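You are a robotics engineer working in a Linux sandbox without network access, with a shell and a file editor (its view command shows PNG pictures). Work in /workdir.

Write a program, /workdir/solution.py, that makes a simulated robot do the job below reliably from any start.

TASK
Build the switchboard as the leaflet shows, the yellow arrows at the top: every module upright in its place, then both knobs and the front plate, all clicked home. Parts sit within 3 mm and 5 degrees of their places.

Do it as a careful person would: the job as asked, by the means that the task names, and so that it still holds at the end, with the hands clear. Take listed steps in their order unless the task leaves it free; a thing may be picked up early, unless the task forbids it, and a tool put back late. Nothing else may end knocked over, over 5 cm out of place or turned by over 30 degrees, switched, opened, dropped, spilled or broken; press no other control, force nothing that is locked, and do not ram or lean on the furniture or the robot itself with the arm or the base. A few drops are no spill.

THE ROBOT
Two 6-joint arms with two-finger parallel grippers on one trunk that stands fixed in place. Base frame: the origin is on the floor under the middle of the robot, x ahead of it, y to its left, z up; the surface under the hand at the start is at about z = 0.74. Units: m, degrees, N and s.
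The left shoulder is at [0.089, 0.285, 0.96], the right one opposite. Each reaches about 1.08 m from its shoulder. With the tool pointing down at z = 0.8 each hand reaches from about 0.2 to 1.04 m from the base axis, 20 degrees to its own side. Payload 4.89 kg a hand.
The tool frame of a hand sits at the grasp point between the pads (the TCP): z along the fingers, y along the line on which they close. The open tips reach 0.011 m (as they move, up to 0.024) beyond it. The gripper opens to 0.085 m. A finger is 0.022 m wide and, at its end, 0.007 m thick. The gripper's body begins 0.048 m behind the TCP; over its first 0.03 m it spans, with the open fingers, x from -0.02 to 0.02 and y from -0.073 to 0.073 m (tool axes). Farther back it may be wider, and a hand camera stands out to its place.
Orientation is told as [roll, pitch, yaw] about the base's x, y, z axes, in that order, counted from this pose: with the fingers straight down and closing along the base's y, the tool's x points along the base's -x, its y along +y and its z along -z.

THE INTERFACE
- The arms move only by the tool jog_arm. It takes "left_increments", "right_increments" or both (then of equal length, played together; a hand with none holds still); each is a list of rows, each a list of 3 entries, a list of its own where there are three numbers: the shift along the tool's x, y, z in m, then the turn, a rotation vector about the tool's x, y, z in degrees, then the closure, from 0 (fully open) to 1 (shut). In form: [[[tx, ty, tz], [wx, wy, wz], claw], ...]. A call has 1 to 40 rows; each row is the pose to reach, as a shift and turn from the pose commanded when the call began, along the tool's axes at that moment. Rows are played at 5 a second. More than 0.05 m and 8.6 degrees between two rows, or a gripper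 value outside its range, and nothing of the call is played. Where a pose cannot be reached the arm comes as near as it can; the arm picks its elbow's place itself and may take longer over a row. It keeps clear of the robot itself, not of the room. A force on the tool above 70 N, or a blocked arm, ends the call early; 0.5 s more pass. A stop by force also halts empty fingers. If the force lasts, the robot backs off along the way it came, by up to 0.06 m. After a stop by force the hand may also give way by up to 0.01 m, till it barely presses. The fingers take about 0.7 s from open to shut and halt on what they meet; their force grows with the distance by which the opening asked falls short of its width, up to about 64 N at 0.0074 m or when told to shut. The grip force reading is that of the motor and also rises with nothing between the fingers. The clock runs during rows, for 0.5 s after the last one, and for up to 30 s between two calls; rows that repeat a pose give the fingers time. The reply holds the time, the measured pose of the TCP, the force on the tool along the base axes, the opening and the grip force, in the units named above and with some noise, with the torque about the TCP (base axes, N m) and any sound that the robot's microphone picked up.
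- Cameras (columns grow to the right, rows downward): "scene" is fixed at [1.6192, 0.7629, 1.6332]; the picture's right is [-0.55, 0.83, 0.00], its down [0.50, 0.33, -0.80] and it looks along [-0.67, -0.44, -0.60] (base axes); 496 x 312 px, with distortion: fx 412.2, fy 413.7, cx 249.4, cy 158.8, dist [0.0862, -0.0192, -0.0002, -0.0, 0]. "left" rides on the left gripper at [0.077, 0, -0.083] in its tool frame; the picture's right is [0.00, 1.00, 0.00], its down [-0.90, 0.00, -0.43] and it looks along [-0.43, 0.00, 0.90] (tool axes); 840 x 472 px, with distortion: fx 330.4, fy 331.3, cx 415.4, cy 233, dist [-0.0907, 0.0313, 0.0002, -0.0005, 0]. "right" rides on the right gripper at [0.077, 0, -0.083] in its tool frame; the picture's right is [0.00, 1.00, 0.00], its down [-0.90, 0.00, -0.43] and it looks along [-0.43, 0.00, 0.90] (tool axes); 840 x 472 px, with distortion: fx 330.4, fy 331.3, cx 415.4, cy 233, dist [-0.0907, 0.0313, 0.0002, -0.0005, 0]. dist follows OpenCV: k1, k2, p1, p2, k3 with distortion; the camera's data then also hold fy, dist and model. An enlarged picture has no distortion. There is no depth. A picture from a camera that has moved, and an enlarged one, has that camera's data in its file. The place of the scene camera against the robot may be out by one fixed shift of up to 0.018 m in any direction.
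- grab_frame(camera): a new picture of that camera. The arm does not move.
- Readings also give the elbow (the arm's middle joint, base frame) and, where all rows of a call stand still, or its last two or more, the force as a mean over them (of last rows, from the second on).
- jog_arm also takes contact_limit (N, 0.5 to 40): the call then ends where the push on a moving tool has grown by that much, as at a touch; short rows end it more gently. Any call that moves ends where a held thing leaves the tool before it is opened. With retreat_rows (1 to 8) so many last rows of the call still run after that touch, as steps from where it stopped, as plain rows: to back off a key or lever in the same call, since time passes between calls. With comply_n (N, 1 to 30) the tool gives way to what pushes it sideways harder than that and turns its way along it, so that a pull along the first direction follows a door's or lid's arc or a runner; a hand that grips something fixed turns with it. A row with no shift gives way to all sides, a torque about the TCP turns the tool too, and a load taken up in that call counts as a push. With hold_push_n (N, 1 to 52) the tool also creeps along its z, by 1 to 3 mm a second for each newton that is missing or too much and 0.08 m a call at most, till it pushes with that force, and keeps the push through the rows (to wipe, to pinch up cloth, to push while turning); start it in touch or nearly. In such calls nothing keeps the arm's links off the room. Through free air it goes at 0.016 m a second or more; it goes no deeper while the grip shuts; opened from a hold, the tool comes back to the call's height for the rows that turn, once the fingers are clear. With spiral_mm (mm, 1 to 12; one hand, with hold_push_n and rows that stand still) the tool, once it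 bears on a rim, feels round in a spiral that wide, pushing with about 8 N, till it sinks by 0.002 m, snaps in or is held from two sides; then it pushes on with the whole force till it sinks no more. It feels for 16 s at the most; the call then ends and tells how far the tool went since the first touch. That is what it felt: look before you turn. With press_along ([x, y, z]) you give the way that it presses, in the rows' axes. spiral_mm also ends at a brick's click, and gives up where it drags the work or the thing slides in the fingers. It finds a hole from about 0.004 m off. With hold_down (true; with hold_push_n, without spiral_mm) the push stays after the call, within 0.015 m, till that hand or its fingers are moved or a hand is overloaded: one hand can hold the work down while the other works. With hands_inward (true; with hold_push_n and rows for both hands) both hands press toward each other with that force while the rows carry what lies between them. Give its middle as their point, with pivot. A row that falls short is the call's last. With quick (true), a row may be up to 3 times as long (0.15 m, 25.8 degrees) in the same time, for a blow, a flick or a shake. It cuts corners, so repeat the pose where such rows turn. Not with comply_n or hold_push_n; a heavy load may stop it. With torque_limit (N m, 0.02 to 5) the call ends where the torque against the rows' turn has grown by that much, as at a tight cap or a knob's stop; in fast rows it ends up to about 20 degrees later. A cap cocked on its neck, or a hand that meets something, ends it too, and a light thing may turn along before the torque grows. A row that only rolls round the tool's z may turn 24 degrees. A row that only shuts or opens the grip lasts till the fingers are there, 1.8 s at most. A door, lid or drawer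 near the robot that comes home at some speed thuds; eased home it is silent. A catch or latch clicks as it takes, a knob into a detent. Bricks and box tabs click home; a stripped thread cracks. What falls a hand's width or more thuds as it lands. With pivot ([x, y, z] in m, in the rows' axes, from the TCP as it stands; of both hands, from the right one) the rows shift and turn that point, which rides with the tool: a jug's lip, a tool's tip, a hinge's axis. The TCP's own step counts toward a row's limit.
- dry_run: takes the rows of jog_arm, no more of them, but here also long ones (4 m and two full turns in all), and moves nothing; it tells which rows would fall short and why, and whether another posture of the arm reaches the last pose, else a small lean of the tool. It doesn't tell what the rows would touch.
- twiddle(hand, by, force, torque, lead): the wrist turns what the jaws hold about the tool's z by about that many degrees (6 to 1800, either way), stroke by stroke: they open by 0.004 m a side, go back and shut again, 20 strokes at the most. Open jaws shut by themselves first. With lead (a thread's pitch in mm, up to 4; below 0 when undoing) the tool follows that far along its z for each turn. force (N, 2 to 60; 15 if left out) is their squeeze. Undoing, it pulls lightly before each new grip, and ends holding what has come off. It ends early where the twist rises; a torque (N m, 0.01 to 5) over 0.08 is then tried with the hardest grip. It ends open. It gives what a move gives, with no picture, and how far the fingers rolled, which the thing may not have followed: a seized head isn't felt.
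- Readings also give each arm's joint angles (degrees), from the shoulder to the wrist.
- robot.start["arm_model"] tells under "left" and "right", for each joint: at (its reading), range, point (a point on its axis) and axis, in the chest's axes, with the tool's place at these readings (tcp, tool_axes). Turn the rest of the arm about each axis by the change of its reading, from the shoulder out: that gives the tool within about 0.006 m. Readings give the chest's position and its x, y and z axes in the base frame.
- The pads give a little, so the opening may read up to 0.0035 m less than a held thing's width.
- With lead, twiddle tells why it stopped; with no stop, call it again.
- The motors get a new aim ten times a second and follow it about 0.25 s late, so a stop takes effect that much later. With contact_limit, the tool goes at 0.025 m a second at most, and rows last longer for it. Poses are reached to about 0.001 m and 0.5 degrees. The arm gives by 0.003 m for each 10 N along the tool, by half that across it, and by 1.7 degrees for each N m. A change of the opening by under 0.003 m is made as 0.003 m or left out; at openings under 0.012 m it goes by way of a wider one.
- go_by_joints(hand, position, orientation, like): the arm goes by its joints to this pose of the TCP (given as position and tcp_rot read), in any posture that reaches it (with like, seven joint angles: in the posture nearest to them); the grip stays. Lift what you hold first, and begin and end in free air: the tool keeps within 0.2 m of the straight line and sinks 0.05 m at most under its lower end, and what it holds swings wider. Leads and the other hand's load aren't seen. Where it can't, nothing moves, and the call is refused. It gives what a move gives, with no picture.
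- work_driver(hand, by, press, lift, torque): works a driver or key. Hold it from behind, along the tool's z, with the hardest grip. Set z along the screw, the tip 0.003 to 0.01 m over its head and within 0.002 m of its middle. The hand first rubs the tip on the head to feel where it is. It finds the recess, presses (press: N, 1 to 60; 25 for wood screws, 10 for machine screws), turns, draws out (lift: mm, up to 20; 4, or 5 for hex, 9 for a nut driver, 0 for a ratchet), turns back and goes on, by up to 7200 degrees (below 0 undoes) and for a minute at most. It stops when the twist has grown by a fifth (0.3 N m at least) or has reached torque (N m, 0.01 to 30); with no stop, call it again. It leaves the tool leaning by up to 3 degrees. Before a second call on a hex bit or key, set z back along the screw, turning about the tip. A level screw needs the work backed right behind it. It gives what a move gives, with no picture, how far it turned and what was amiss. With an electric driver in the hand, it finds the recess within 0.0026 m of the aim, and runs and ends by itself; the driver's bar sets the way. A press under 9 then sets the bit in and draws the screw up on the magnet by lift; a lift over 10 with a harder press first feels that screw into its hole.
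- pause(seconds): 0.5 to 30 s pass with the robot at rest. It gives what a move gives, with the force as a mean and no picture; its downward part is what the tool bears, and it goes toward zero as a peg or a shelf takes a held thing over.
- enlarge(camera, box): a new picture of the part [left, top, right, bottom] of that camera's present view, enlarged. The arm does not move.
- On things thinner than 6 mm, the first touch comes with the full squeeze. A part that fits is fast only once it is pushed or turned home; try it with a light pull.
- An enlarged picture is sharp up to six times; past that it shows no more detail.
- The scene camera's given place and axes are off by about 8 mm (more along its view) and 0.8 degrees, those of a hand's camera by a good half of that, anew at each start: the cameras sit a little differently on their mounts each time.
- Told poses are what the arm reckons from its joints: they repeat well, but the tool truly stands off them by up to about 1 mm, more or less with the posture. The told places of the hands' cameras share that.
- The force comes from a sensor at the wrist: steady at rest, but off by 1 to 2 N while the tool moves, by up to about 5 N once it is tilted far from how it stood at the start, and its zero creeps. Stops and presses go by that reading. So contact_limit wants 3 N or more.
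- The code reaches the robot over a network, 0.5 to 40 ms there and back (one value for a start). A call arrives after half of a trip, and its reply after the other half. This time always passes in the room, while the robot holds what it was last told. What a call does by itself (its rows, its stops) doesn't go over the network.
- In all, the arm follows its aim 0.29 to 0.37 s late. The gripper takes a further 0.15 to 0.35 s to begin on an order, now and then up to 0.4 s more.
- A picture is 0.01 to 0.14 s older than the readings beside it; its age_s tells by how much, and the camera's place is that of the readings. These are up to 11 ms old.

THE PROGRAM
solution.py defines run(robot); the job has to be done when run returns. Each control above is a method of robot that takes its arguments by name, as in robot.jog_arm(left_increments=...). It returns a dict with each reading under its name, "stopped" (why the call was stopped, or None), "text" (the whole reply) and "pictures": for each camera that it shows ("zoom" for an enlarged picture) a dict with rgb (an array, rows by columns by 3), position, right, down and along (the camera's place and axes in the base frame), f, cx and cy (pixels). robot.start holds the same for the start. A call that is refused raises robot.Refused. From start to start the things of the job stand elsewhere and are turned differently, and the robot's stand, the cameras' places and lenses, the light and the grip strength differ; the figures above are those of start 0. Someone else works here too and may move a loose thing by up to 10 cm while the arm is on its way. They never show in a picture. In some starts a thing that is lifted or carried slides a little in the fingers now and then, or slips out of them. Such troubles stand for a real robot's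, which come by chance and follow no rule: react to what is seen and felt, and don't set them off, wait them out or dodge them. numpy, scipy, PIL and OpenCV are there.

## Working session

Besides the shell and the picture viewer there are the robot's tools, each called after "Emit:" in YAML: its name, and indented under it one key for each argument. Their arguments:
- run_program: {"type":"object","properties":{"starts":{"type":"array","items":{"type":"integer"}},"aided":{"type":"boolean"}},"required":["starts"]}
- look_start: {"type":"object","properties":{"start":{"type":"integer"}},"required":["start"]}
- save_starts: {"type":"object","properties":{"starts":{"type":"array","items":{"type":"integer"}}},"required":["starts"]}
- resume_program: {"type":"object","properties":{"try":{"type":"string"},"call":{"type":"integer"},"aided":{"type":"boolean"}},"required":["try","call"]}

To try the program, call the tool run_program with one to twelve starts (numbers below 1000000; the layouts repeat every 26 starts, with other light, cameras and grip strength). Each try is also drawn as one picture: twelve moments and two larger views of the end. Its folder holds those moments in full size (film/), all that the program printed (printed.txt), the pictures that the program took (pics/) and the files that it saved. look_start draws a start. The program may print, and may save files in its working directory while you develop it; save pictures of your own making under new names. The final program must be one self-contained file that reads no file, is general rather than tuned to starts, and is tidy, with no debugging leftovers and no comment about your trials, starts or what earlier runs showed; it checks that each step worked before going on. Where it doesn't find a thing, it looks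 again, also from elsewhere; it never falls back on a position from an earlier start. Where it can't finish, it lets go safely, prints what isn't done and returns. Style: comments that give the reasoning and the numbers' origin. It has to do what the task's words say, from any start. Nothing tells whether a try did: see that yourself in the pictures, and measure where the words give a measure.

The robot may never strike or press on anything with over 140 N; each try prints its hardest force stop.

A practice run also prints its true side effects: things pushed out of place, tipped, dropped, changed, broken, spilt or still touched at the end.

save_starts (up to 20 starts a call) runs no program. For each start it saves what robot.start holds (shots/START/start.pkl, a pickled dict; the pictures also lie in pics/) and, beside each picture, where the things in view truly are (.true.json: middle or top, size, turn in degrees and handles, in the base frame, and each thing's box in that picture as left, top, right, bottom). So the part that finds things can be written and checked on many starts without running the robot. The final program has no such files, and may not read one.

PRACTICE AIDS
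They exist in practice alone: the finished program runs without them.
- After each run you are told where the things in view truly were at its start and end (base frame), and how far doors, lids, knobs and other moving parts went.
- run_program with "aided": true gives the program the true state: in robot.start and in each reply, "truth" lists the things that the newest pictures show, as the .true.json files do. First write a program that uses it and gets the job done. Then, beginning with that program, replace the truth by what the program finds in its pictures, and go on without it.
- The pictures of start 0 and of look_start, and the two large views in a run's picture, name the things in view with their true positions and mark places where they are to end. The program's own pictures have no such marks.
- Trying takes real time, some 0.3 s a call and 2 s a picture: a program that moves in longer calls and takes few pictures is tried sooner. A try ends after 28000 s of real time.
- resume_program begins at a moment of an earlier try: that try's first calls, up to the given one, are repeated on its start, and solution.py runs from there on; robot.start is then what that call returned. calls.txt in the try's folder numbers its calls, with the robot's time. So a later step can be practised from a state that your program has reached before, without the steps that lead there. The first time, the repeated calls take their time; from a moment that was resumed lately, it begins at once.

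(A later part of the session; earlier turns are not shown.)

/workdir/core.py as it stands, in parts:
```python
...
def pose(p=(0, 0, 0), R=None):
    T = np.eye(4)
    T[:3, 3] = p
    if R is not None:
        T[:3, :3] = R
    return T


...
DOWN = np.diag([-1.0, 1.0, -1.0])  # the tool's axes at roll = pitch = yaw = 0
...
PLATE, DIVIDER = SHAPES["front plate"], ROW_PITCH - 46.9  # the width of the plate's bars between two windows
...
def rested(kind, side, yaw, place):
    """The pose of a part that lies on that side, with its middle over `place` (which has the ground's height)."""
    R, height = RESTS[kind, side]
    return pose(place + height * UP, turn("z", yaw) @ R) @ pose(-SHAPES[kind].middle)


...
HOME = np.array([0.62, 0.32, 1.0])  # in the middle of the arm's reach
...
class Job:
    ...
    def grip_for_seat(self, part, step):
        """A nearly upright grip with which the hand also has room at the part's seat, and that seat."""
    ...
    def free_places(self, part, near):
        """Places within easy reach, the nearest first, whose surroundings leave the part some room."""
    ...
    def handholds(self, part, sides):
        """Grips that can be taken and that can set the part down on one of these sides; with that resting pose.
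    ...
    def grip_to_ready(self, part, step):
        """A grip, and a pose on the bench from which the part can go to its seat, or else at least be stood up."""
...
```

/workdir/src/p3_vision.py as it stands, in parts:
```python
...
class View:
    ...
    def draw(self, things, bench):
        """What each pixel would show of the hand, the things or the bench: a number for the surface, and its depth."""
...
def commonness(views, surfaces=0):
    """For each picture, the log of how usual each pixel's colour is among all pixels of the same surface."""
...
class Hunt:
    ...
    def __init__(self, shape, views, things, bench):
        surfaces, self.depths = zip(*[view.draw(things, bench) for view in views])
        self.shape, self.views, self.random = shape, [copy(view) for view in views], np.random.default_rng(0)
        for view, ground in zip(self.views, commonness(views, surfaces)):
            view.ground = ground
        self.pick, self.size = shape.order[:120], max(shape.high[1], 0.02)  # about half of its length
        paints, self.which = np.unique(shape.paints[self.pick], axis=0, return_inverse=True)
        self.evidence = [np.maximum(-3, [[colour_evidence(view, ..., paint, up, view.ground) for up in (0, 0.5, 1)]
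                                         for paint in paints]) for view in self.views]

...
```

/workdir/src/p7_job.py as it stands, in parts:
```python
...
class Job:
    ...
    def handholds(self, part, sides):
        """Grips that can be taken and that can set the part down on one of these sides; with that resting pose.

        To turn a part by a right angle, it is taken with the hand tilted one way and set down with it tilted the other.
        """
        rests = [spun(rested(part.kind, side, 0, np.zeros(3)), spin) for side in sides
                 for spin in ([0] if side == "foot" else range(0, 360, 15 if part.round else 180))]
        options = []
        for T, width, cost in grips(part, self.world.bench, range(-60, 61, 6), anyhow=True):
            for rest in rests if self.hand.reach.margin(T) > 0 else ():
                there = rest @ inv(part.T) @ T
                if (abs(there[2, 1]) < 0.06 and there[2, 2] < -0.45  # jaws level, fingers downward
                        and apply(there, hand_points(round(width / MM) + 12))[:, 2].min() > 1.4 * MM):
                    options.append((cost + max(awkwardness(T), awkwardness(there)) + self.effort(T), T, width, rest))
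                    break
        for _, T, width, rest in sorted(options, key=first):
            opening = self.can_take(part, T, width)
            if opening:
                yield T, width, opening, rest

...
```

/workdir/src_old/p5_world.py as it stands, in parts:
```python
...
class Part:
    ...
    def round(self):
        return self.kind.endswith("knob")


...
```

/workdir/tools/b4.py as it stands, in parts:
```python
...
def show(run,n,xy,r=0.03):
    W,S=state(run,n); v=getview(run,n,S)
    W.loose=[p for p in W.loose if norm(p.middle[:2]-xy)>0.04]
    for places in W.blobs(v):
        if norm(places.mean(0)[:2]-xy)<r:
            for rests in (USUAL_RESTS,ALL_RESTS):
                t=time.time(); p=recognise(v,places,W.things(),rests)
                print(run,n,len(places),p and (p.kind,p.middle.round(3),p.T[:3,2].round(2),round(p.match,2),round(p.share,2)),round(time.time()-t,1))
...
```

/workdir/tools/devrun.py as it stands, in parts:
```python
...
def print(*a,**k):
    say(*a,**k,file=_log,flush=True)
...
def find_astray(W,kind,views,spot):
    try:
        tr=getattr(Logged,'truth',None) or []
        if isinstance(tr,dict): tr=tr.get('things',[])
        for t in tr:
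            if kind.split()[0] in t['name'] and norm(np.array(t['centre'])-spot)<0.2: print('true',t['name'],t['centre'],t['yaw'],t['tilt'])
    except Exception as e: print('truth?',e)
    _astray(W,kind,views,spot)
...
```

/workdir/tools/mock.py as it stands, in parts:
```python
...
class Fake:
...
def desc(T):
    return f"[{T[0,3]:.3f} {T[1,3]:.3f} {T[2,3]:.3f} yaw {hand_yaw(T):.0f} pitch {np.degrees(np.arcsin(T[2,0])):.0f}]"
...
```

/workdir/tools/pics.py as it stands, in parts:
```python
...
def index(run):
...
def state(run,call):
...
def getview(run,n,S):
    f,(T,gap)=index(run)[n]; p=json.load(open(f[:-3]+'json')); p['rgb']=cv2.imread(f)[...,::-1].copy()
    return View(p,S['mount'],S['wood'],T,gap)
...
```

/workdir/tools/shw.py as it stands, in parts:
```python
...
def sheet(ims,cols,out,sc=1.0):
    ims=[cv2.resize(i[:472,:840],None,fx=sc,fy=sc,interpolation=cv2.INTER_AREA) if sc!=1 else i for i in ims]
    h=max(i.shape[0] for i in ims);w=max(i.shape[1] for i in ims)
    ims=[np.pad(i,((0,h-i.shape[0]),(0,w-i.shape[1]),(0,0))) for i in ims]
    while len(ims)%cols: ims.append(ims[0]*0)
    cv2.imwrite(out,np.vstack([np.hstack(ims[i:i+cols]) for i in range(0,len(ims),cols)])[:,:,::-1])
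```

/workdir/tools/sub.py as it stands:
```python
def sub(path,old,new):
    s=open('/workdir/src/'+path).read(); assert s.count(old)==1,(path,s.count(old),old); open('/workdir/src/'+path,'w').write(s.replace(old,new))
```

```bash
cd /workdir/tools && python3 -c "
from pics import *
for r,a,b in [('019_start1',484,512),('019_start2',419,445),('019_start4',464,498)]: print([n for n in index(r) if a<n<b])"; python3 pics.py 019_start1 4 0.42 488 492 504 506 019_start2:421 433 435 441 019_start4:466 484 490 496
```

```text
[488, 490, 492, 498, 504, 506]
[421, 427, 433, 435, 441]
[466, 472, 478, 484, 486, 488, 490, 496]
```

View /workdir/view/a.png

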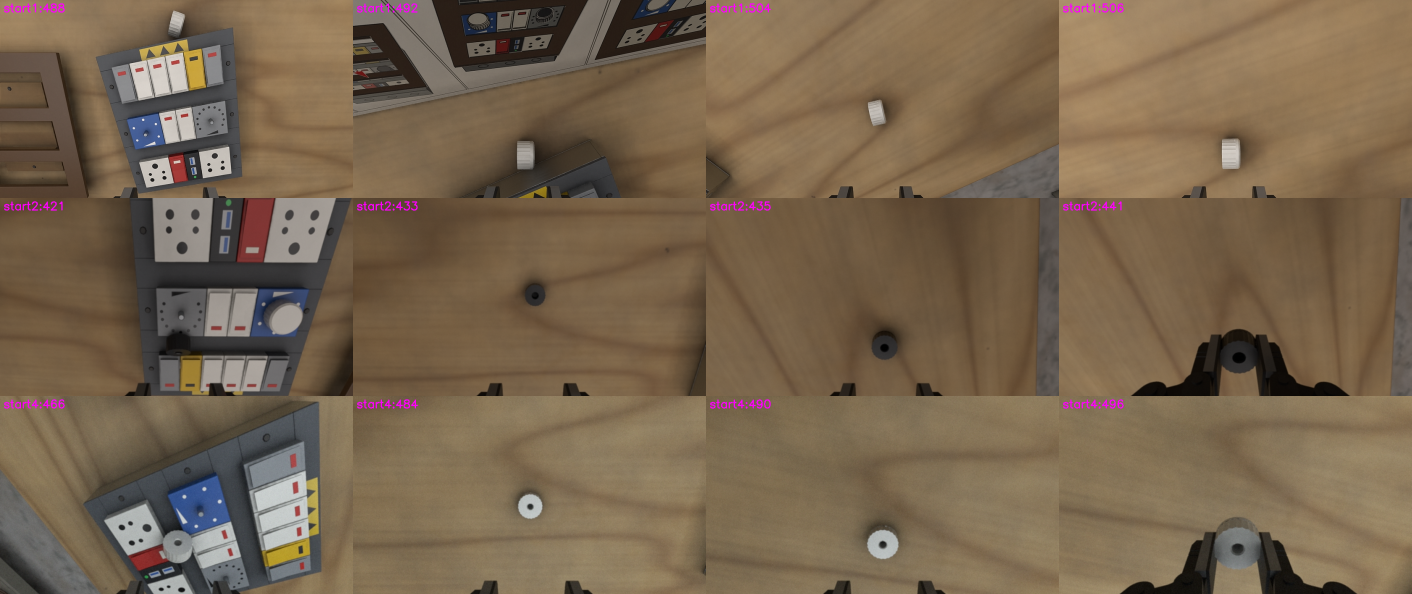

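```bash
cd /workdir/tools && cat > c6.py <<'E'
from pics import *
from mock import Fake,desc
import time
np.set_printoptions(precision=3,suppress=True,linewidth=200)
for run,call in [('019_start1',560),('019_start2',495),('019_start4',558)]:
    W,S=state(run,call)
    J=Job(Fake()); J.world=J.hand.world=W; J.arm.aim=J.arm.pose=pose(HOME,DOWN)
    part=[p for p in W.loose if p.round and not p.upright][0]
    step=[s for s in J.to_do if s.kind==part.kind][0]
    print(run,part.kind,part.middle,part.T[:3,2])
    print(' places',len(J.free_places(part,part.middle)))
    for sides in (['foot'],['side','end']):
        hs=list(islice(J.handholds(part,sides),6)); print(' ',sides,[desc(h[0]) for h in hs])
    g=J.grip_to_ready(part,step); print('  ready',g and desc(g.T))
    part.T=rested(part.kind,'foot',0,np.array([0.5,0.22,W.bench])); g=J.grip_for_seat(part,step); print('  seat',g and desc(g.T))
E
python3 c6.py
```

```text
019_start1 white knob [0.5   0.221 0.753] [-0.971  0.239  0.021]
 places 167
  ['foot'] []
  ['side', 'end'] []
  ready None
  seat [0.500 0.220 0.769 yaw 0 pitch 0]
019_start2 black knob [0.5   0.22  0.748] [ 0.  0. -1.]
 places 178
  ['foot'] []
  ['side', 'end'] []
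  ready None
  seat [0.500 0.220 0.769 yaw 0 pitch 0]
019_start4 black knob [1.048 0.375 0.752] [-0.66   0.751  0.021]
 places 112
  ['foot'] ['[1.038 0.389 0.769 yaw -49 pitch -36]']
  ['side', 'end'] []
  ready [1.038 0.389 0.769 yaw -49 pitch -36]
  seat [0.500 0.220 0.769 yaw 0 pitch 0]
```

```bash
cd /workdir/tools && python3 - <<'E'
from sub import sub
sub('p7_job.py','''if (abs(there[2, 1]) < 0.06 and there[2, 2] < -0.45  # jaws level, fingers downward''','''if (abs(there[2, 1]) < (0.14 if part.round else 0.06) and there[2, 2] < -0.45  # jaws level, fingers down''')
E
cd ..; tools/build.sh tools/devrun.py tools/drops.py; cd tools; python3 c6.py; cat > lg.sh <<'E'
#!/bin/bash
# lg.sh run from to [all]
awk -v n=$2 -v m=$3 -v all=$4 '/^  #/{k=substr($1,2)+0} k>=n && k<=m && (all || !/^  #/){print (/^  #/?"":k " ") $0}' /workdir/runs/$1/log.txt | grep -v "settled\|^[0-9]* stock" | cut -c1-${W:-150}
E
chmod +x lg.sh; ./lg.sh 019_start0 317 430; ./lg.sh 019_start0 455 545
```

```text
019_start1 white knob [0.5   0.221 0.753] [-0.971  0.239  0.021]
 places 167
  ['foot'] []
  ['side', 'end'] ['[0.496 0.224 0.774 yaw -14 pitch 0]', '[0.498 0.224 0.774 yaw -14 pitch 6]', '[0.493 0.225 0.774 yaw -14 pitch -6]', '[0.500 0.223 0.774 yaw -14 pitch 12]', '[0.491 0.225 0.774 yaw -14 pitch -12]', '[0.502 0.223 0.773 yaw -14 pitch 18]']
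  ready [0.496 0.224 0.774 yaw -14 pitch 0]
  seat [0.500 0.220 0.769 yaw 0 pitch 0]
019_start2 black knob [0.5   0.22  0.748] [ 0.  0. -1.]
 places 178
  ['foot'] []
  ['side', 'end'] ['[0.519 0.220 0.764 yaw 0 pitch 60]', '[0.518 0.215 0.764 yaw -15 pitch 60]', '[0.518 0.225 0.764 yaw 15 pitch 60]', '[0.516 0.211 0.764 yaw -30 pitch 60]', '[0.516 0.229 0.764 yaw 30 pitch 60]', '[0.513 0.207 0.764 yaw -45 pitch 60]']
  ready [0.519 0.220 0.764 yaw 0 pitch 60]
  seat [0.500 0.220 0.769 yaw 0 pitch 0]
019_start4 black knob [1.048 0.375 0.752] [-0.66   0.751  0.021]
 places 112
  ['foot'] ['[1.038 0.389 0.769 yaw -49 pitch -36]']
  ['side', 'end'] ['[1.038 0.389 0.769 yaw 131 pitch 36]', '[1.038 0.389 0.769 yaw -49 pitch -36]']
  ready [1.038 0.389 0.769 yaw -49 pitch -36]
  seat [0.500 0.220 0.769 yaw 0 pitch 0]
317 Trouble: TEST DROP five-pin insert
323 box [0.84 0.97] [0.4607 0.2978] -0.02
331 true five-pin insert [0.918, 0.262, 0.809] -179.0 30
331 astray five-pin insert [0.9245 0.2735 0.8201] [0.918  0.2615 0.8084] [-0.0091  0.5003  0.8658] 0.98 0.89 14994
331 recover True []
333 seen five-pin insert 0.9840425531914894 3.1731792748419916
336 took five-pin insert [0.9181 0.2617 0.8085] 0.0449 37.3 30
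338 Trouble: stopped in row 3 (left hand): the held thing left the tool; the commanded pose is now the measured one
344 box [0.9  0.91] [-0.3086 -0.0951] 0.06
352 astray five-pin insert [0.8405 0.3332 0.8301] [0.8521 0.4343 0.829 ] [-0.7877 -0.6121 -0.0701] 0.72 0.29 -593
352 astray five-pin insert [0.8855 0.2982 0.7851] [0.8774 0.3178 0.73  ] [ 0.0056 -0.999  -0.044 ] -1.14 0.38 -7877
352 astray five-pin insert [0.8205 0.3332 0.8201] [0.8342 0.4203 0.85  ] [-0.544  -0.8387 -0.0236] 0.28 0.23 -1837
352 astray five-pin insert [0.9355 0.2982 0.7701] [0.9511 0.3031 0.7243] [-0.6935 -0.3739 -0.6159] -1.67 0.38 -7115
352 recover True ['five-pin insert']
366 plate 24.5 0.9329677026203534 [1.085  0.1302 0.7646]
374 astray five-pin insert [0.8463 0.3318 0.8301] [0.8636 0.4197 0.833 ] [-0.6167 -0.7752  0.1371] 0.23 0.2 -3533
374 astray five-pin insert [0.8963 0.2968 0.7851] [0.8798 0.3269 0.7227] [ 0.0679 -0.8983 -0.4341] -1.58 0.26 -11411
374 astray five-pin insert [0.9363 0.2968 0.7651] [0.9592 0.2908 0.7198] [0.9629 0.0025 0.2699] -1.59 0.54 -4265
374 astray five-pin insert [0.8263 0.3318 0.8201] [0.8628 0.4222 0.848 ] [-0.5816 -0.8122 -0.046 ] 0.53 0.22 -1646
378 astray five-pin insert [0.9797 0.2552 0.8251] [0.9616 0.2782 0.8367] [-0.4477  0.8589 -0.2485] 1.17 0.14 -590
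378 astray five-pin insert [1.0247 0.2502 0.8301] [1.0308 0.2573 0.8317] [-0.6959  0.5951 -0.402 ] -1.8 0.28 -9656
378 astray five-pin insert [1.0447 0.2502 0.8201] [1.0307 0.2603 0.8357] [-0.6918  0.6137 -0.3805] -1.63 0.2 -9922
378 astray five-pin insert [0.9997 0.2552 0.8151] [0.96   0.2832 0.823 ] [-0.6504  0.7547 -0.0858] 1.24 0.2 -174
383 took five-pin insert [0.6444 0.2329 0.7561] 0.0449 37.4 0
385 Trouble: stopped in row 14 (left hand): the held thing left the tool; the commanded pose is now the measured one
391 box [0.95 0.96] [0.2879 0.3976] -0.01
399 true five-pin insert [0.916, 0.293, 0.782] 179.0 0
399 astray five-pin insert [0.9253 0.2833 0.8001] [0.9162 0.2933 0.782 ] [-0.0036 -0.0095  0.9999] 0.99 0.87 13781
399 recover True ['five-pin insert']
413 plate 24.5 0.9365466748017084 [1.0847 0.1301 0.7646]
421 true five-pin insert [0.916, 0.293, 0.782] 179.0 0
421 astray five-pin insert [0.8966 0.3472 0.8151] [0.8273 0.4108 0.8443] [-0.8656 -0.4971  0.0605] 0.25 0.17 -3091
421 astray five-pin insert [0.8166 0.3422 0.8301] [0.826  0.4043 0.8507] [-0.8729 -0.4878 -0.0101] 0.24 0.19 -2811
421 astray five-pin insert [0.8716 0.3472 0.8151] [0.8277 0.4152 0.847 ] [-0.8574 -0.5045  0.1021] 0.29 0.2 -2265
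421 astray five-pin insert [0.8366 0.3472 0.8151] [0.8256 0.3873 0.8577] [-0.8998 -0.3567  0.2512] 0.11 0.2 -3664
425 astray five-pin insert [0.9647 0.2352 0.7851] [0.9229 0.2447 0.7654] [-0.6864 -0.6789  0.2608] 0.0 0.0 0
425 astray five-pin insert [0.9647 0.2252 0.8051] [0.9174 0.2367 0.7657] [ 0.1935  0.0943 -0.9766] 0.0 0.0 0
425 astray five-pin insert [1.0047 0.2552 0.7701] [0.9349 0.2606 0.7265] [-0.7531  0.4257 -0.5016] 0.0 0.0 0
425 astray five-pin insert [0.9747 0.1652 0.7501] [0.9156 0.1892 0.7245] [-0.9348  0.3548 -0.0187] 0.0 0.0 0
427 box [0.96 0.97] [ 0.1884 -0.0124] 0.02
430 press at 1.3595417295381649
455 Trouble: the fingers didn't close on the charger
461 box [0.95 0.88] [0.6371 0.2959] -0.15
469 astray five-pin insert [ 0.6565 -0.0894  0.8101] [ 0.6601 -0.1489  0.7964] [0.9564 0.2276 0.183 ] -0.65 0.62 -965
469 astray five-pin insert [ 0.6615 -0.0944  0.7851] [ 0.6426 -0.1434  0.7868] [ 0.3905 -0.9091 -0.145 ] 0.22 0.43 -404
469 astray five-pin insert [ 0.7765 -0.0894  0.8101] [ 0.7604 -0.1263  0.8322] [-0.085  -0.7424  0.6645] -1.2 0.45 -5432
469 astray five-pin insert [ 0.7515 -0.0894  0.8101] [ 0.768  -0.1205  0.8298] [-0.1643  0.643  -0.748 ] -1.4 0.43 -6960
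469 recover True ['five-pin insert']
483 plate 24.5 0.9334960341671751 [1.0848 0.1303 0.7646]
491 true five-pin insert [0.917, 0.293, 0.781] 180.0 0
491 astray five-pin insert [0.882  0.3673 0.8301] [0.9022 0.4245 0.8508] [ 0.6881  0.6962 -0.2048] 1.42 0.21 249
491 astray five-pin insert [0.872  0.3623 0.8101] [0.849  0.4152 0.8239] [ 0.4309  0.7483 -0.5044] -0.13 0.22 -5690
491 astray five-pin insert [0.897  0.3623 0.8101] [0.9158 0.4196 0.8387] [ 0.5715  0.7964 -0.1979] 1.25 0.3 521
491 astray five-pin insert [0.837  0.3273 0.8301] [0.7897 0.4054 0.8289] [ 0.0036 -0.3875 -0.9218] 0.41 0.34 -1939
495 astray five-pin insert [0.9697 0.2352 0.7851] [0.9275 0.2489 0.7681] [-0.6862 -0.327  -0.6498] 0.0 0.0 0
495 astray five-pin insert [0.9647 0.2252 0.8051] [0.9123 0.2551 0.794 ] [-0.3272  0.8183 -0.4726] 0.0 0.0 0
495 astray five-pin insert [0.9997 0.2552 0.7701] [0.9305 0.2662 0.7604] [ 0.0844  0.6977 -0.7115] 0.0 0.0 0
495 astray five-pin insert [0.9647 0.2052 0.7851] [0.9266 0.2263 0.7345] [-0.9171  0.3745  0.1366] 0.0 0.0 0
500 took charger [ 0.6174 -0.0294  0.7504] 0.0449 37.5 43
501 Trouble: stopped in row 2 (left hand): the held thing left the tool; the commanded pose is now the measured one
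507 box [0.89 0.88] [-0.1807 -0.218 ] -0.04
515 astray five-pin insert [ 0.6505 -0.1276  0.8051] [ 0.6584 -0.1509  0.7927] [-0.6284 -0.6875 -0.364 ] 0.28 0.68 306
515 recover True []
520 took charger [0.6917 0.0227 0.7504] 0.0449 37.9 43
523 held charger 0.95 [-1.35   0.05   0.813] [-0.0344 -0.5202  0.1652]
525 put -0.6718499796717348
532 took charger [0.6915 0.0223 0.7561] 0.0449 37.9 0
535 held charger 0.95 [ 0.2425 -0.1138  0.6897] [ 0.0036  0.7554 -0.0707]
535 box [0.91 0.98] [ 0.062  -0.0927] 0.03
537 proud 5.8046834956118065
539 pushed -1.3953165043881777
542 == five-pin insert
542 Trouble: no way to take the five-pin insert
```

```bash
cd /workdir/tools && W=200 ./lg.sh 019_start0 334 340 1; W=200 ./lg.sh 019_start0 383 386 1; python3 pics.py 019_start0 3 0.5 321 333 342
```

```text
  #334 693.0 3 [ 0.0006 -0.0005  0.0496]  [0.9175, 0.2939, 0.8651] [-30.2, 0.1, 0.8] F [0.3, 0.4, -0.5] [-0.05, 0.02, 0.05] 0.0569 0.0
  #335 695.4 9 [-0.0002  0.0005  0.035 ] {'contact_limit': 5} [0.917, 0.2766, 0.8346] [-29.8, 0.3, 0.3] F [0.0, 0.3, 0.1] [0.0, -0.01, 0.06] 0.0569 0.1
  #336 697.1 1 [-0.0009  0.0001 -0.    ]  [0.918, 0.2774, 0.835] [-29.9, -0.4, 0.4] F [0.1, -0.3, -0.2] [-0.03, 0.0, 0.07] 0.0449 37.3
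336 took five-pin insert [0.9181 0.2617 0.8085] 0.0449 37.3 30
  #337 698.1 2 [-0.0005 -0.0374 -0.065 ]  [0.9184, 0.2771, 0.9091] [-29.9, -0.3, 0.4] F [0.0, 0.1, -1.5] [-0.04, -0.02, 0.06] 0.0449 36.9
  #338 699.2 9 [ 0.2115 -0.1068  0.1146]  [0.8503, 0.2287, 0.8942] [-20.3, -0.1, 0.4] F [-0.1, 0.3, -0.8] [-0.03, -0.03, 0.06] 0.0386 0.1 stopped in row 3 (left hand): the held thing left the tool; th
338 Trouble: stopped in row 3 (left hand): the held thing left the tool; the commanded pose is now the measured one
  #339 700.0 1 [-0. -0. -0.]  [0.8505, 0.2282, 0.8949] [-20.2, -0.1, 0.3] F [-0.3, 0.2, -0.5] [-0.03, -0.05, 0.08] 0.0386 0.0 heard: thud, thud
  #340 701.0 2 [0. 0. 0.]  [0.8505, 0.2283, 0.8948] [-20.2, -0.1, 0.3] F [-0.2, -0.1, -0.7] [0.02, -0.04, 0.08] 0.0386 0.0
  #383 843.4 1 [ 0.0003 -0.0004 -0.0002]  [0.6446, 0.2322, 0.7859] [-0.3, -0.1, 87.8] F [-1.2, -0.2, -0.2] [0.07, -0.18, 0.04] 0.0449 37.4
383 took five-pin insert [0.6444 0.2329 0.7561] 0.0449 37.4 0
  #384 844.4 2 [-0.0001 -0.0004 -0.075 ]  [0.6453, 0.233, 0.8615] [-0.3, -0.1, 87.8] F [-0.8, -0.4, -0.6] [0.08, -0.13, 0.03] 0.0449 37.3
  #385 847.6 14 [-0.0705 -0.2676 -0.0009]  [0.9154, 0.2934, 0.863] [-0.4, 0.1, 0.2] F [-1.1, -0.5, 0.0] [0.09, -0.17, 0.03] 0.0378 0.0 stopped in row 14 (left hand): the held thing left the tool; the 
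385 Trouble: stopped in row 14 (left hand): the held thing left the tool; the commanded pose is now the measured one
  #386 848.5 1 [0. 0. 0.]  [0.9153, 0.2933, 0.8632] [-0.4, 0.0, 0.3] F [-1.1, -0.6, -0.1] [0.09, -0.17, 0.03] 0.0378 0.0
```

View /workdir/view/a.png

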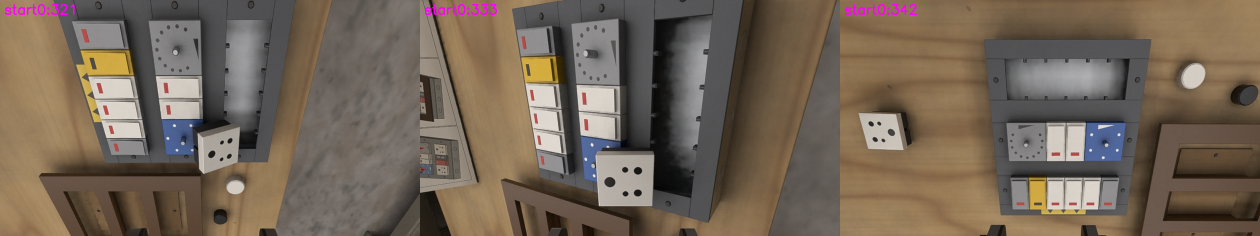

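```bash
cd /workdir/tools && for a in "019_start3 592 660" "019_start5 523 560" "019_start21 632 712" "019_start25 628 710" "019_start6 581 797"; do echo "-- $a"; W=130 ./lg.sh $a | grep -v "recover\| put \|^[0-9]* plate [02]"| head -24; done; python3 -c "
from pics import *
for r,a,b in [('019_start3',625,660),('019_start5',523,560),('019_start21',665,712),('019_start25',665,710)]: print([n for n in index(r) if a<n<b])"
```

```text
-- 019_start3 592 660
592 Trouble: TEST DROP front plate
598 box [0.88 0.98] [ 0.1578 -0.005 ] 0.01
618 seen front plate 0.9839034205231388 0.6230150963273555
621 took front plate [1.0458 0.1245 0.7692] 0.0196 49.7 43
624 held front plate 0.93 [-0.0696  0.3233 -0.0558] [ 0.0563 -0.0869  0.0915]
630 seen front plate 0.9513677811550152 0.9055870886831169
633 took front plate [0.5802 0.0291 0.7452] 0.0196 49.6 0
637 Trouble: TEST DROP front plate
643 box [0.53 0.73] [-0.0457 -0.4522] -0.05
657 astray front plate [0.8772 0.3013 0.8206] [0.8139 0.217  0.7625] [-0.2199 -0.1706  0.9605] 1.07 0.47 15569
-- 019_start5 523 560
523 Trouble: TEST DROP front plate
529 box [0.68 0.78] [-0.1045  0.5747] 0.07
-- 019_start21 632 712
632 Trouble: TEST DROP front plate
638 box [0.91 0.98] [-0.024  -0.1176] 0.03
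662 seen front plate 0.9335180055401662 0.7736714483157594
665 took front plate [0.7903 0.1337 0.7445] 0.0195 50.9 0
669 Trouble: TEST DROP front plate
675 box [0.72 0.86] [ 0.0633 -0.0328] -0.01
697 astray front plate [0.8126 0.3844 0.7751] [0.891  0.3385 0.7497] [-0.1356  0.0013  0.9908] 0.96 0.42 9789
697 astray front plate [0.8276 0.2494 0.7751] [0.894  0.3392 0.747 ] [-0.1907  0.0119  0.9816] 1.04 0.43 14156
697 astray front plate [0.9176 0.0094 0.7751] [0.9815 0.0058 0.7534] [ 0.7067 -0.2852  0.6475] 0.0 0.27 0
697 astray front plate [0.9926 0.2194 0.7751] [1.0011 0.284  0.7711] [ 0.8298 -0.1122  0.5467] 0.0 0.15 0
709 Trouble: no front plate is to be seen
-- 019_start25 628 710
628 Trouble: TEST DROP front plate
634 box [0.89 0.87] [0.2961 0.0066] 0.0
656 astray front plate [0.6406 0.1094 0.7749] [0.7324 0.1251 0.7806] [-0.1734 -0.1717  0.9698] 1.01 0.87 110061
658 seen front plate 0.876750700280112 -0.39416481336639964
661 took front plate [0.7319 0.1247 0.7803] 0.0195 57.8 10
664 held front plate 1.0 [-0.3444  0.16   -0.0937] [-0.0887 -0.1752 -0.059 ]
670 seen front plate 0.960960960960961 0.610020006655939
673 took front plate [0.612  0.1258 0.7444] 0.0195 57.1 0
677 Trouble: TEST DROP front plate
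683 box [0.73 0.87] [-0.0657 -0.1678] 0.02
705 astray front plate [0.7905 0.3643 0.7749] [0.8899 0.2694 0.7675] [-0.1706  0.1153  0.9786] 1.19 0.44 20025
-- 019_start6 581 797
581 Trouble: TEST DROP front plate
587 box [0.74 0.93] [0.1551 0.0412] -0.03
609 astray front plate [0.9154 0.2328 0.7744] [0.9254 0.1537 0.7866] [0.4519 0.0385 0.8912] 1.39 0.97 83966
611 seen front plate 0.9772727272727273 0.28463588182767713
614 took front plate [0.9262 0.1533 0.7864] 0.0197 61.4 4
617 held front plate 0.98 [ 0.1708 -0.2753 -0.1183] [ 0.1156 -0.162   0.1916]
623 seen front plate 0.9823529411764705 0.5769425454803034
626 took front plate [0.5479 0.1903 0.7442] 0.0197 60.0 0
630 held front plate 0.31 [ 1.5231  0.2485 -2.8005] [-0.0454  0.5419  0.1574]
630 Trouble: the front plate doesn't sit as it was taken
636 box [0.78 0.86] [-0.1411  0.0904] 0.06
658 astray front plate [0.6453 0.1579 0.7744] [0.7017 0.1016 0.7848] [-0.4263  0.0382  0.9038] 1.39 0.95 158158
660 seen front plate 0.935 0.8047793670130446
663 took front plate [0.7014 0.1013 0.7846] 0.02 61.1 23
666 held front plate 0.96 [-0.4863 -0.0396 -0.1127] [-0.0172  0.1436  0.1565]
672 seen front plate 0.9744318181818182 0.5876833750048985
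675 took front plate [0.5475 0.19   0.7445] 0.0197 60.6 0
679 Trouble: TEST DROP front plate
685 box [0.77 0.83] [ 0.2769 -0.1398] -0.09
707 astray front plate [0.6455 0.1728 0.7744] [0.7096 0.1355 0.7863] [-0.4147 -0.0949  0.905 ] 1.48 0.86 141099
709 seen front plate 0.9191176470588235 0.4095651456670442
712 took front plate [0.7097 0.1353 0.7865] 0.0197 60.4 23
713 Trouble: stopped in row 2 (left hand): the held thing left the tool; the commanded pose is now the measured one
719 box [0.75 0.84] [-0.5116  0.0149] -0.0
[630, 641, 643, 645, 647, 649, 651, 653, 655, 657]
[527, 529, 531, 533, 535, 537, 539, 541, 543, 545, 547, 549, 551]
[673, 675, 677, 679, 681, 683, 685, 687, 689, 691, 693, 695, 697, 699, 701, 703, 705, 707, 709]
[670, 681, 683, 685, 687, 689, 691, 693, 695, 697, 699, 701, 703, 705]
```

```bash
cd /workdir/tools && cat > c7.py <<'E'
from pics import *
import time,core
np.set_printoptions(precision=3,suppress=True,linewidth=200)
CASES=[('019_start3',637,657),('019_start5',523,551),('019_start21',669,697),('019_start25',677,705),('019_start25',628,656),('018_start25',360,387),('019_start6',581,609),('019_start6',630,658),('019_start6',679,707)]
ims=[]
for k in map(int,sys.argv[1:]):
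    run,call,last=CASES[k]
    w,S=state(run,call); w.loose=[p for p in w.loose if not p.flat]
    V=[getview(run,n,S) for n in range(last-12,last+1,2)]
    t=time.time(); print(run); w.find_astray('front plate',V,w.box[:3,3]); print(round(time.time()-t))
    for v in V[2],V[5]: ims.append(draw(v,[(p.shape,p.T) for p in w.loose if p.flat]))
sheet(ims,4,'/workdir/view/a.png',0.4)
E
python3 - <<'E'
from sub import sub
sub('p3_vision.py','''        for view, ground in zip(self.views, commonness(views, surfaces)):''','''        # The plate can cover a surface whole, so its colour is weighed against all that the pictures show.
        for view, ground in zip(self.views, commonness(views, 0 if shape is PLATE else surfaces)):''')
E
cd ..; tools/build.sh tools/devrun.py tools/drops.py; cd tools; python3 c7.py 4 5 6 7 8 > /tmp/o1 & python3 c7.py 0 1 2 3; sleep 1; cp ../view/a.png ../view/b.png; wait; cat /tmp/o1
```

```text
019_start3
astray front plate [0.877 0.301 0.821] [0.818 0.205 0.805] [ 0.004 -0.001  1.   ] 1.09 0.88 130216
23
019_start5
astray front plate [0.782 0.201 0.775] [0.791 0.212 0.787] [-0.293 -0.289  0.912] 1.72 0.85 176055
22
019_start21
astray front plate [0.828 0.279 0.82 ] [0.922 0.314 0.803] [0.012 0.019 1.   ] 1.17 0.87 103542
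22
019_start25
astray front plate [0.866 0.289 0.82 ] [0.854 0.25  0.803] [ 0.013 -0.027  1.   ] 1.33 0.9 141826
23
019_start25
astray front plate [0.64  0.109 0.775] [0.732 0.125 0.781] [-0.173 -0.172  0.97 ] 1.11 0.87 117073
23
018_start25
astray front plate [0.624 0.184 0.775] [0.679 0.261 0.778] [-0.335  0.107  0.936] 1.56 0.86 143481
21
019_start6
astray front plate [0.885 0.203 0.774] [0.925 0.154 0.787] [0.452 0.039 0.891] 1.79 0.97 98145
23
019_start6
astray front plate [0.645 0.158 0.774] [0.702 0.102 0.785] [-0.426  0.038  0.904] 1.81 0.95 187748
22
019_start6
astray front plate [0.645 0.173 0.774] [0.71  0.136 0.786] [-0.415 -0.095  0.905] 1.8 0.86 163076
22
```

```bash
cd /workdir/tools && cp c7.py c7_plate.py; W=130 ./lg.sh 019_start7 89 165; W=130 ./lg.sh 019_start7 329 380;  W=130 ./lg.sh 019_start6 275 400;  python3 -c "
from pics import *
for r,a,b in [('019_start7',89,150),('019_start7',329,370),('019_start6',275,380)]: print([n for n in index(r) if a<n<b])"
```

```text
89 Trouble: TEST DROP light switch
95 box [0.9 1. ] [ 1.0401 -0.2328] 0.18
103 true light switch [0.816, -0.022, 0.783] 178.0 0
103 true light switch [0.835, 0.05, 0.754] 75.0 84
103 true light switch [0.839, -0.022, 0.783] 179.0 0
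103 true light dimmer [0.843, 0.246, 0.762] 55.0 0
103 astray light switch [ 0.7461 -0.083   0.8052] [ 0.7361 -0.1047  0.7577] [0.4081 0.904  0.127 ] 0.13 0.26 -2604
103 astray light switch [ 0.7511 -0.063   0.8202] [ 0.735  -0.0759  0.8193] [ 0.4091  0.912  -0.0296] -0.76 0.33 -5979
103 astray light switch [ 0.8961 -0.068   0.8202] [ 0.8742 -0.081   0.8442] [-0.448   0.787   0.4242] -0.34 0.37 -4115
103 astray light switch [ 0.9461 -0.088   0.7902] [ 0.938  -0.1201  0.7909] [-0.0931  0.9921  0.0839] 0.46 0.5 37
103 recover True ['light switch']
117 plate 24.5 0.9391357273280584 [1.0846 0.1294 0.7647]
125 true light switch [0.816, -0.022, 0.783] 178.0 0
125 true light switch [0.835, 0.05, 0.754] 75.0 84
125 true light switch [0.839, -0.022, 0.783] 179.0 0
125 astray light switch [ 0.7414 -0.076   0.8202] [ 0.7319 -0.1222  0.886 ] [-0.9076  0.05    0.4169] 0.69 0.52 176
125 astray light switch [ 0.7364 -0.086   0.8002] [ 0.7737 -0.1113  0.7524] [-0.1452  0.9759  0.1628] 0.41 0.23 -1547
125 astray light switch [ 0.7214 -0.076   0.8302] [ 0.7168 -0.1228  0.8824] [-0.8673  0.1242  0.482 ] 0.95 0.5 260
125 astray light switch [0.8214 0.049  0.7752] [0.8407 0.0552 0.7522] [-0.2352 -0.9092 -0.3434] 0.12 0.42 -1524
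129 astray light switch [0.9496 0.0546 0.8302] [0.912  0.0381 0.8183] [0.0838 0.9473 0.3092] -0.76 0.53 -1151
129 astray light switch [1.2246 0.0496 0.8302] [1.274  0.0797 0.8516] [-0.2642  0.0159 -0.9643] 1.42 0.52 1412
129 astray light switch [0.9796 0.2246 0.7502] [0.9443 0.2416 0.7075] [-0.0349  0.0356 -0.9988] 0.0 0.0 0
129 astray light switch [0.9596 0.0496 0.8102] [0.9082 0.0538 0.8135] [ 0.4652 -0.3919  0.7937] -2.0 0.44 -1759
134 Trouble: the fingers met something on the way to the light switch
140 box [0.93 0.93] [-0.4473 -0.0204] -0.04
148 true light switch [0.528, 0.106, 0.751] 22.0 84
148 true light switch [0.583, -0.059, 0.758] 175.0 0
148 astray light switch [ 0.6376 -0.1091  0.7802] [ 0.6183 -0.1445  0.7888] [-0.7891 -0.6076  0.0903] 1.11 0.73 744
148 recover True []
148 Trouble: no way to take the light switch
154 box [0.95 0.99] [0.4415 0.0657] 0.08
162 true light switch [0.528, 0.106, 0.751] 22.0 84
162 true light switch [0.583, -0.059, 0.758] 175.0 0
162 astray light switch [ 0.6386 -0.1063  0.7752] [ 0.6363 -0.13    0.7616] [ 0.6793  0.7217 -0.1327] 0.0 0.0 0
162 astray light switch [ 0.6136 -0.1213  0.8002] [ 0.611  -0.1438  0.7884] [-0.8576 -0.4908 -0.1541] 1.26 0.66 675
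162 recover True []
162 Trouble: no way to take the light switch
329 == light switch
329 Trouble: no light switch is to be seen
335 box [0.87 0.99] [ 0.3267 -0.0459] 0.12
343 true light switch [0.821, -0.023, 0.783] 179.0 0
343 true light switch [0.822, 0.043, 0.783] 179.0 0
343 true light switch [0.852, 0.084, 0.754] 66.0 84
343 true light switch [0.798, -0.022, 0.783] 179.0 0
343 true light switch [0.843, -0.023, 0.783] 179.0 0
343 astray light switch [ 0.7559 -0.0816  0.8102] [ 0.7009 -0.1111  0.8391] [-0.0449 -0.8203  0.5702] 0.08 0.51 -82
343 astray light switch [ 0.9459 -0.0916  0.7952] [ 0.9659 -0.1192  0.7816] [-0.5912  0.7983  0.1148] 0.6 0.57 467
343 astray light switch [ 0.7159 -0.0566  0.8252] [ 0.6801 -0.096   0.8354] [0.5798 0.574  0.5782] 1.83 0.48 361
343 astray light switch [ 0.7759 -0.0716  0.8252] [ 0.7493 -0.1153  0.7624] [ 0.1423  0.8521 -0.5037] -0.07 0.44 -988
343 recover True ['light switch']
357 plate 24.5 0.9435679611650486 [1.0844 0.1294 0.7647]
365 true light switch [0.821, -0.023, 0.783] 179.0 0
365 true light switch [0.822, 0.043, 0.783] 179.0 0
365 true light switch [0.852, 0.084, 0.754] 66.0 84
365 true light switch [0.798, -0.022, 0.783] 179.0 0
365 true light switch [0.843, -0.023, 0.783] 179.0 0
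365 astray light switch [ 0.7401 -0.0769  0.8202] [ 0.7541 -0.1334  0.8752] [-0.4884  0.6466  0.586 ] 1.14 0.44 338
365 astray light switch [ 0.7351 -0.0869  0.8002] [ 0.7271 -0.1204  0.7508] [ 0.4936  0.7191 -0.4891] 0.0 0.0 0
365 astray light switch [ 0.7601 -0.0769  0.8102] [ 0.7933 -0.1397  0.7961] [0.1391 0.8842 0.4458] 0.56 0.7 298
365 Trouble: no way to take the light switch
371 box [0.9  0.91] [-0.1207 -0.5515] -0.02
379 true light switch [0.821, -0.023, 0.783] 179.0 0
379 true light switch [0.822, 0.043, 0.783] 179.0 0
379 true light switch [0.798, -0.022, 0.783] 179.0 0
379 true light switch [0.843, -0.023, 0.783] 179.0 0
379 astray light switch [ 0.6374 -0.1054  0.7752] [ 0.6342 -0.1434  0.75  ] [ 0.9081  0.3523 -0.2263] 0.0 0.0 0
379 astray light switch [ 0.6174 -0.1204  0.8052] [ 0.6208 -0.1439  0.7874] [-0.1023  0.1762 -0.979 ] 0.99 0.67 366
379 recover True []
379 Trouble: no way to take the light switch
275 == five-pin insert
280 took five-pin insert [0.3433 0.1601 0.7554] 0.0448 58.8 0
284 held five-pin insert 0.29 [-0.4022 -0.0326  2.0529] [ 0.0066 -0.9812 -0.0874]
284 Trouble: the five-pin insert doesn't sit as it was taken
290 box [0.92 1.  ] [ 0.094 -0.017] 0.02
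298 astray five-pin insert [0.8663 0.1608 0.7844] [0.8813 0.1722 0.7567] [0.8823 0.4112 0.2292] -0.98 0.39 -4307
298 astray five-pin insert [0.8663 0.1408 0.7744] [0.8552 0.1048 0.7637] [-0.1285 -0.9838  0.1248] 1.07 0.42 421
298 astray five-pin insert [0.8113 0.1958 0.7494] [0.825  0.1703 0.739 ] [ 0.1105 -0.6454  0.7558] -1.32 0.38 -7953
298 astray five-pin insert [0.8413 0.1358 0.7694] [0.8626 0.0989 0.7665] [ 0.1523 -0.9848  0.0831] 1.29 0.76 1548
298 recover True []
300 seen five-pin insert 0.9473684210526315 0.993501133256583
300 Trouble: no way to take the five-pin insert
306 box [0.91 0.93] [-0.2132 -0.0792] 0.06
314 astray five-pin insert [ 0.8828 -0.0531  0.8094] [ 0.871  -0.0606  0.8914] [-0.1566 -0.1195  0.9804] 0.07 0.86 97
314 recover True []
316 seen five-pin insert 0.38095238095238093 -0.7100560696504106
316 Trouble: the five-pin insert isn't where it was
322 box [0.94 0.97] [0.2474 0.17  ] -0.05
330 astray five-pin insert [ 0.7671 -0.1088  0.8094] [ 0.7588 -0.1224  0.7811] [ 0.1615 -0.9677 -0.1936] 0.65 0.51 105
330 astray five-pin insert [ 0.7821 -0.0938  0.7844] [ 0.7598 -0.1292  0.7967] [ 0.1958 -0.858  -0.4749] 0.85 0.43 106
330 astray five-pin insert [ 0.7771 -0.0938  0.8244] [ 0.7697 -0.1349  0.7959] [ 0.9445 -0.2002 -0.2605] 1.0 0.55 268
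330 astray five-pin insert [ 0.7621 -0.1188  0.8294] [ 0.7156 -0.1739  0.858 ] [ 0.5164 -0.8498 -0.1053] 1.75 0.32 886
330 recover True ['five-pin insert']
344 plate 24.5 0.9497856705450092 [1.0843 0.1303 0.7639]
351 Trouble: the fingers didn't close on the five-pin insert
357 box [0.92 0.99] [-0.488  -0.1934] -0.02
357 recover True []
371 plate 24.5 0.9492354740061162 [1.0841 0.1303 0.7639]
376 took five-pin insert [0.6451 0.1223 0.7554] 0.0448 46.6 0
378 Trouble: stopped in row 22 (left hand): the held thing left the tool; the commanded pose is now the measured one
384 box [0.91 0.97] [ 0.4153 -0.0742] -0.05
392 true five-pin insert [0.812, 0.149, 0.794] -173.0 33
392 astray five-pin insert [0.8148 0.1269 0.7894] [0.8119 0.1491 0.7929] [ 0.0628 -0.5316  0.8447] 0.83 0.86 12019
392 recover True []
394 seen five-pin insert 0.8820754716981132 2.7254260173478233
397 took five-pin insert [0.812  0.1489 0.7931] 0.0443 59.7 0
400 held five-pin insert 0.77 [-0.6403 -0.1268  1.1427] [-0.0092 -0.5412  0.2124]
[93, 95, 97, 99, 101, 103, 105, 107, 109, 111, 113, 115, 117, 119, 121, 123, 125, 127, 129, 131, 138, 140, 142, 144, 146, 148]
[333, 335, 337, 339, 341, 343, 345, 347, 349, 351, 353, 355, 357, 359, 361, 363, 365, 369]
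[277, 284, 288, 290, 292, 294, 296, 298, 300, 304, 306, 308, 310, 312, 314, 316, 320, 322, 324, 326, 328, 330, 332, 334, 336, 338, 340, 342, 344, 346, 355, 357, 359, 361, 363, 365, 367, 369, 371, 373]
```

```bash
cd /workdir/tools && W=130 ./lg.sh 019_start6 400 500 | grep -v " box\|proud\|pushed"; python3 pics.py 019_start6 4 0.45 284 288 290 294 300 346 386 394
```

```text
400 held five-pin insert 0.77 [-0.6403 -0.1268  1.1427] [-0.0092 -0.5412  0.2124]
402 put -0.8191795291702109
411 took five-pin insert [0.5466 0.1737 0.7554] 0.0451 58.8 0
414 held five-pin insert 0.95 [ 0.8426 -0.227  -0.0259] [-0.0352 -0.2117 -0.1341]
421 == power switch
426 took power switch [0.4709 0.197  0.7569] 0.0448 59.4 0
429 held power switch 0.92 [ 1.0293 -0.2578 -0.1038] [-0.0652  0.4264 -0.0501]
436 == charger
441 took charger [0.4865 0.3379 0.7498] 0.0448 59.4 48
444 held charger 0.84 [ 1.6105 -0.1058 -0.3169] [-0.0411  0.7599  0.2445]
446 put 0.9090795464036239
453 took charger [0.4835 0.2873 0.7554] 0.0448 58.6 0
456 held charger 0.95 [ 0.7352 -0.4037 -0.3288] [-0.0842  0.8088  0.109 ]
463 == five-pin insert
468 took five-pin insert [0.2856 0.2207 0.7554] 0.0451 33.5 20
471 held five-pin insert 0.98 [ 0.2412 -0.3448  0.0168] [-0.1354  0.1349 -0.037 ]
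478 == white knob
483 took white knob [0.9688 0.3234 0.7474] 0.0275 47.2 12
486 held white knob 0.96 [ 0.0851 -0.1014 -0.645 ] [-0.0163  0.052   0.0172]
493 == black knob
498 took black knob [1.0883 0.278  0.7474] 0.024 51.4 36
```

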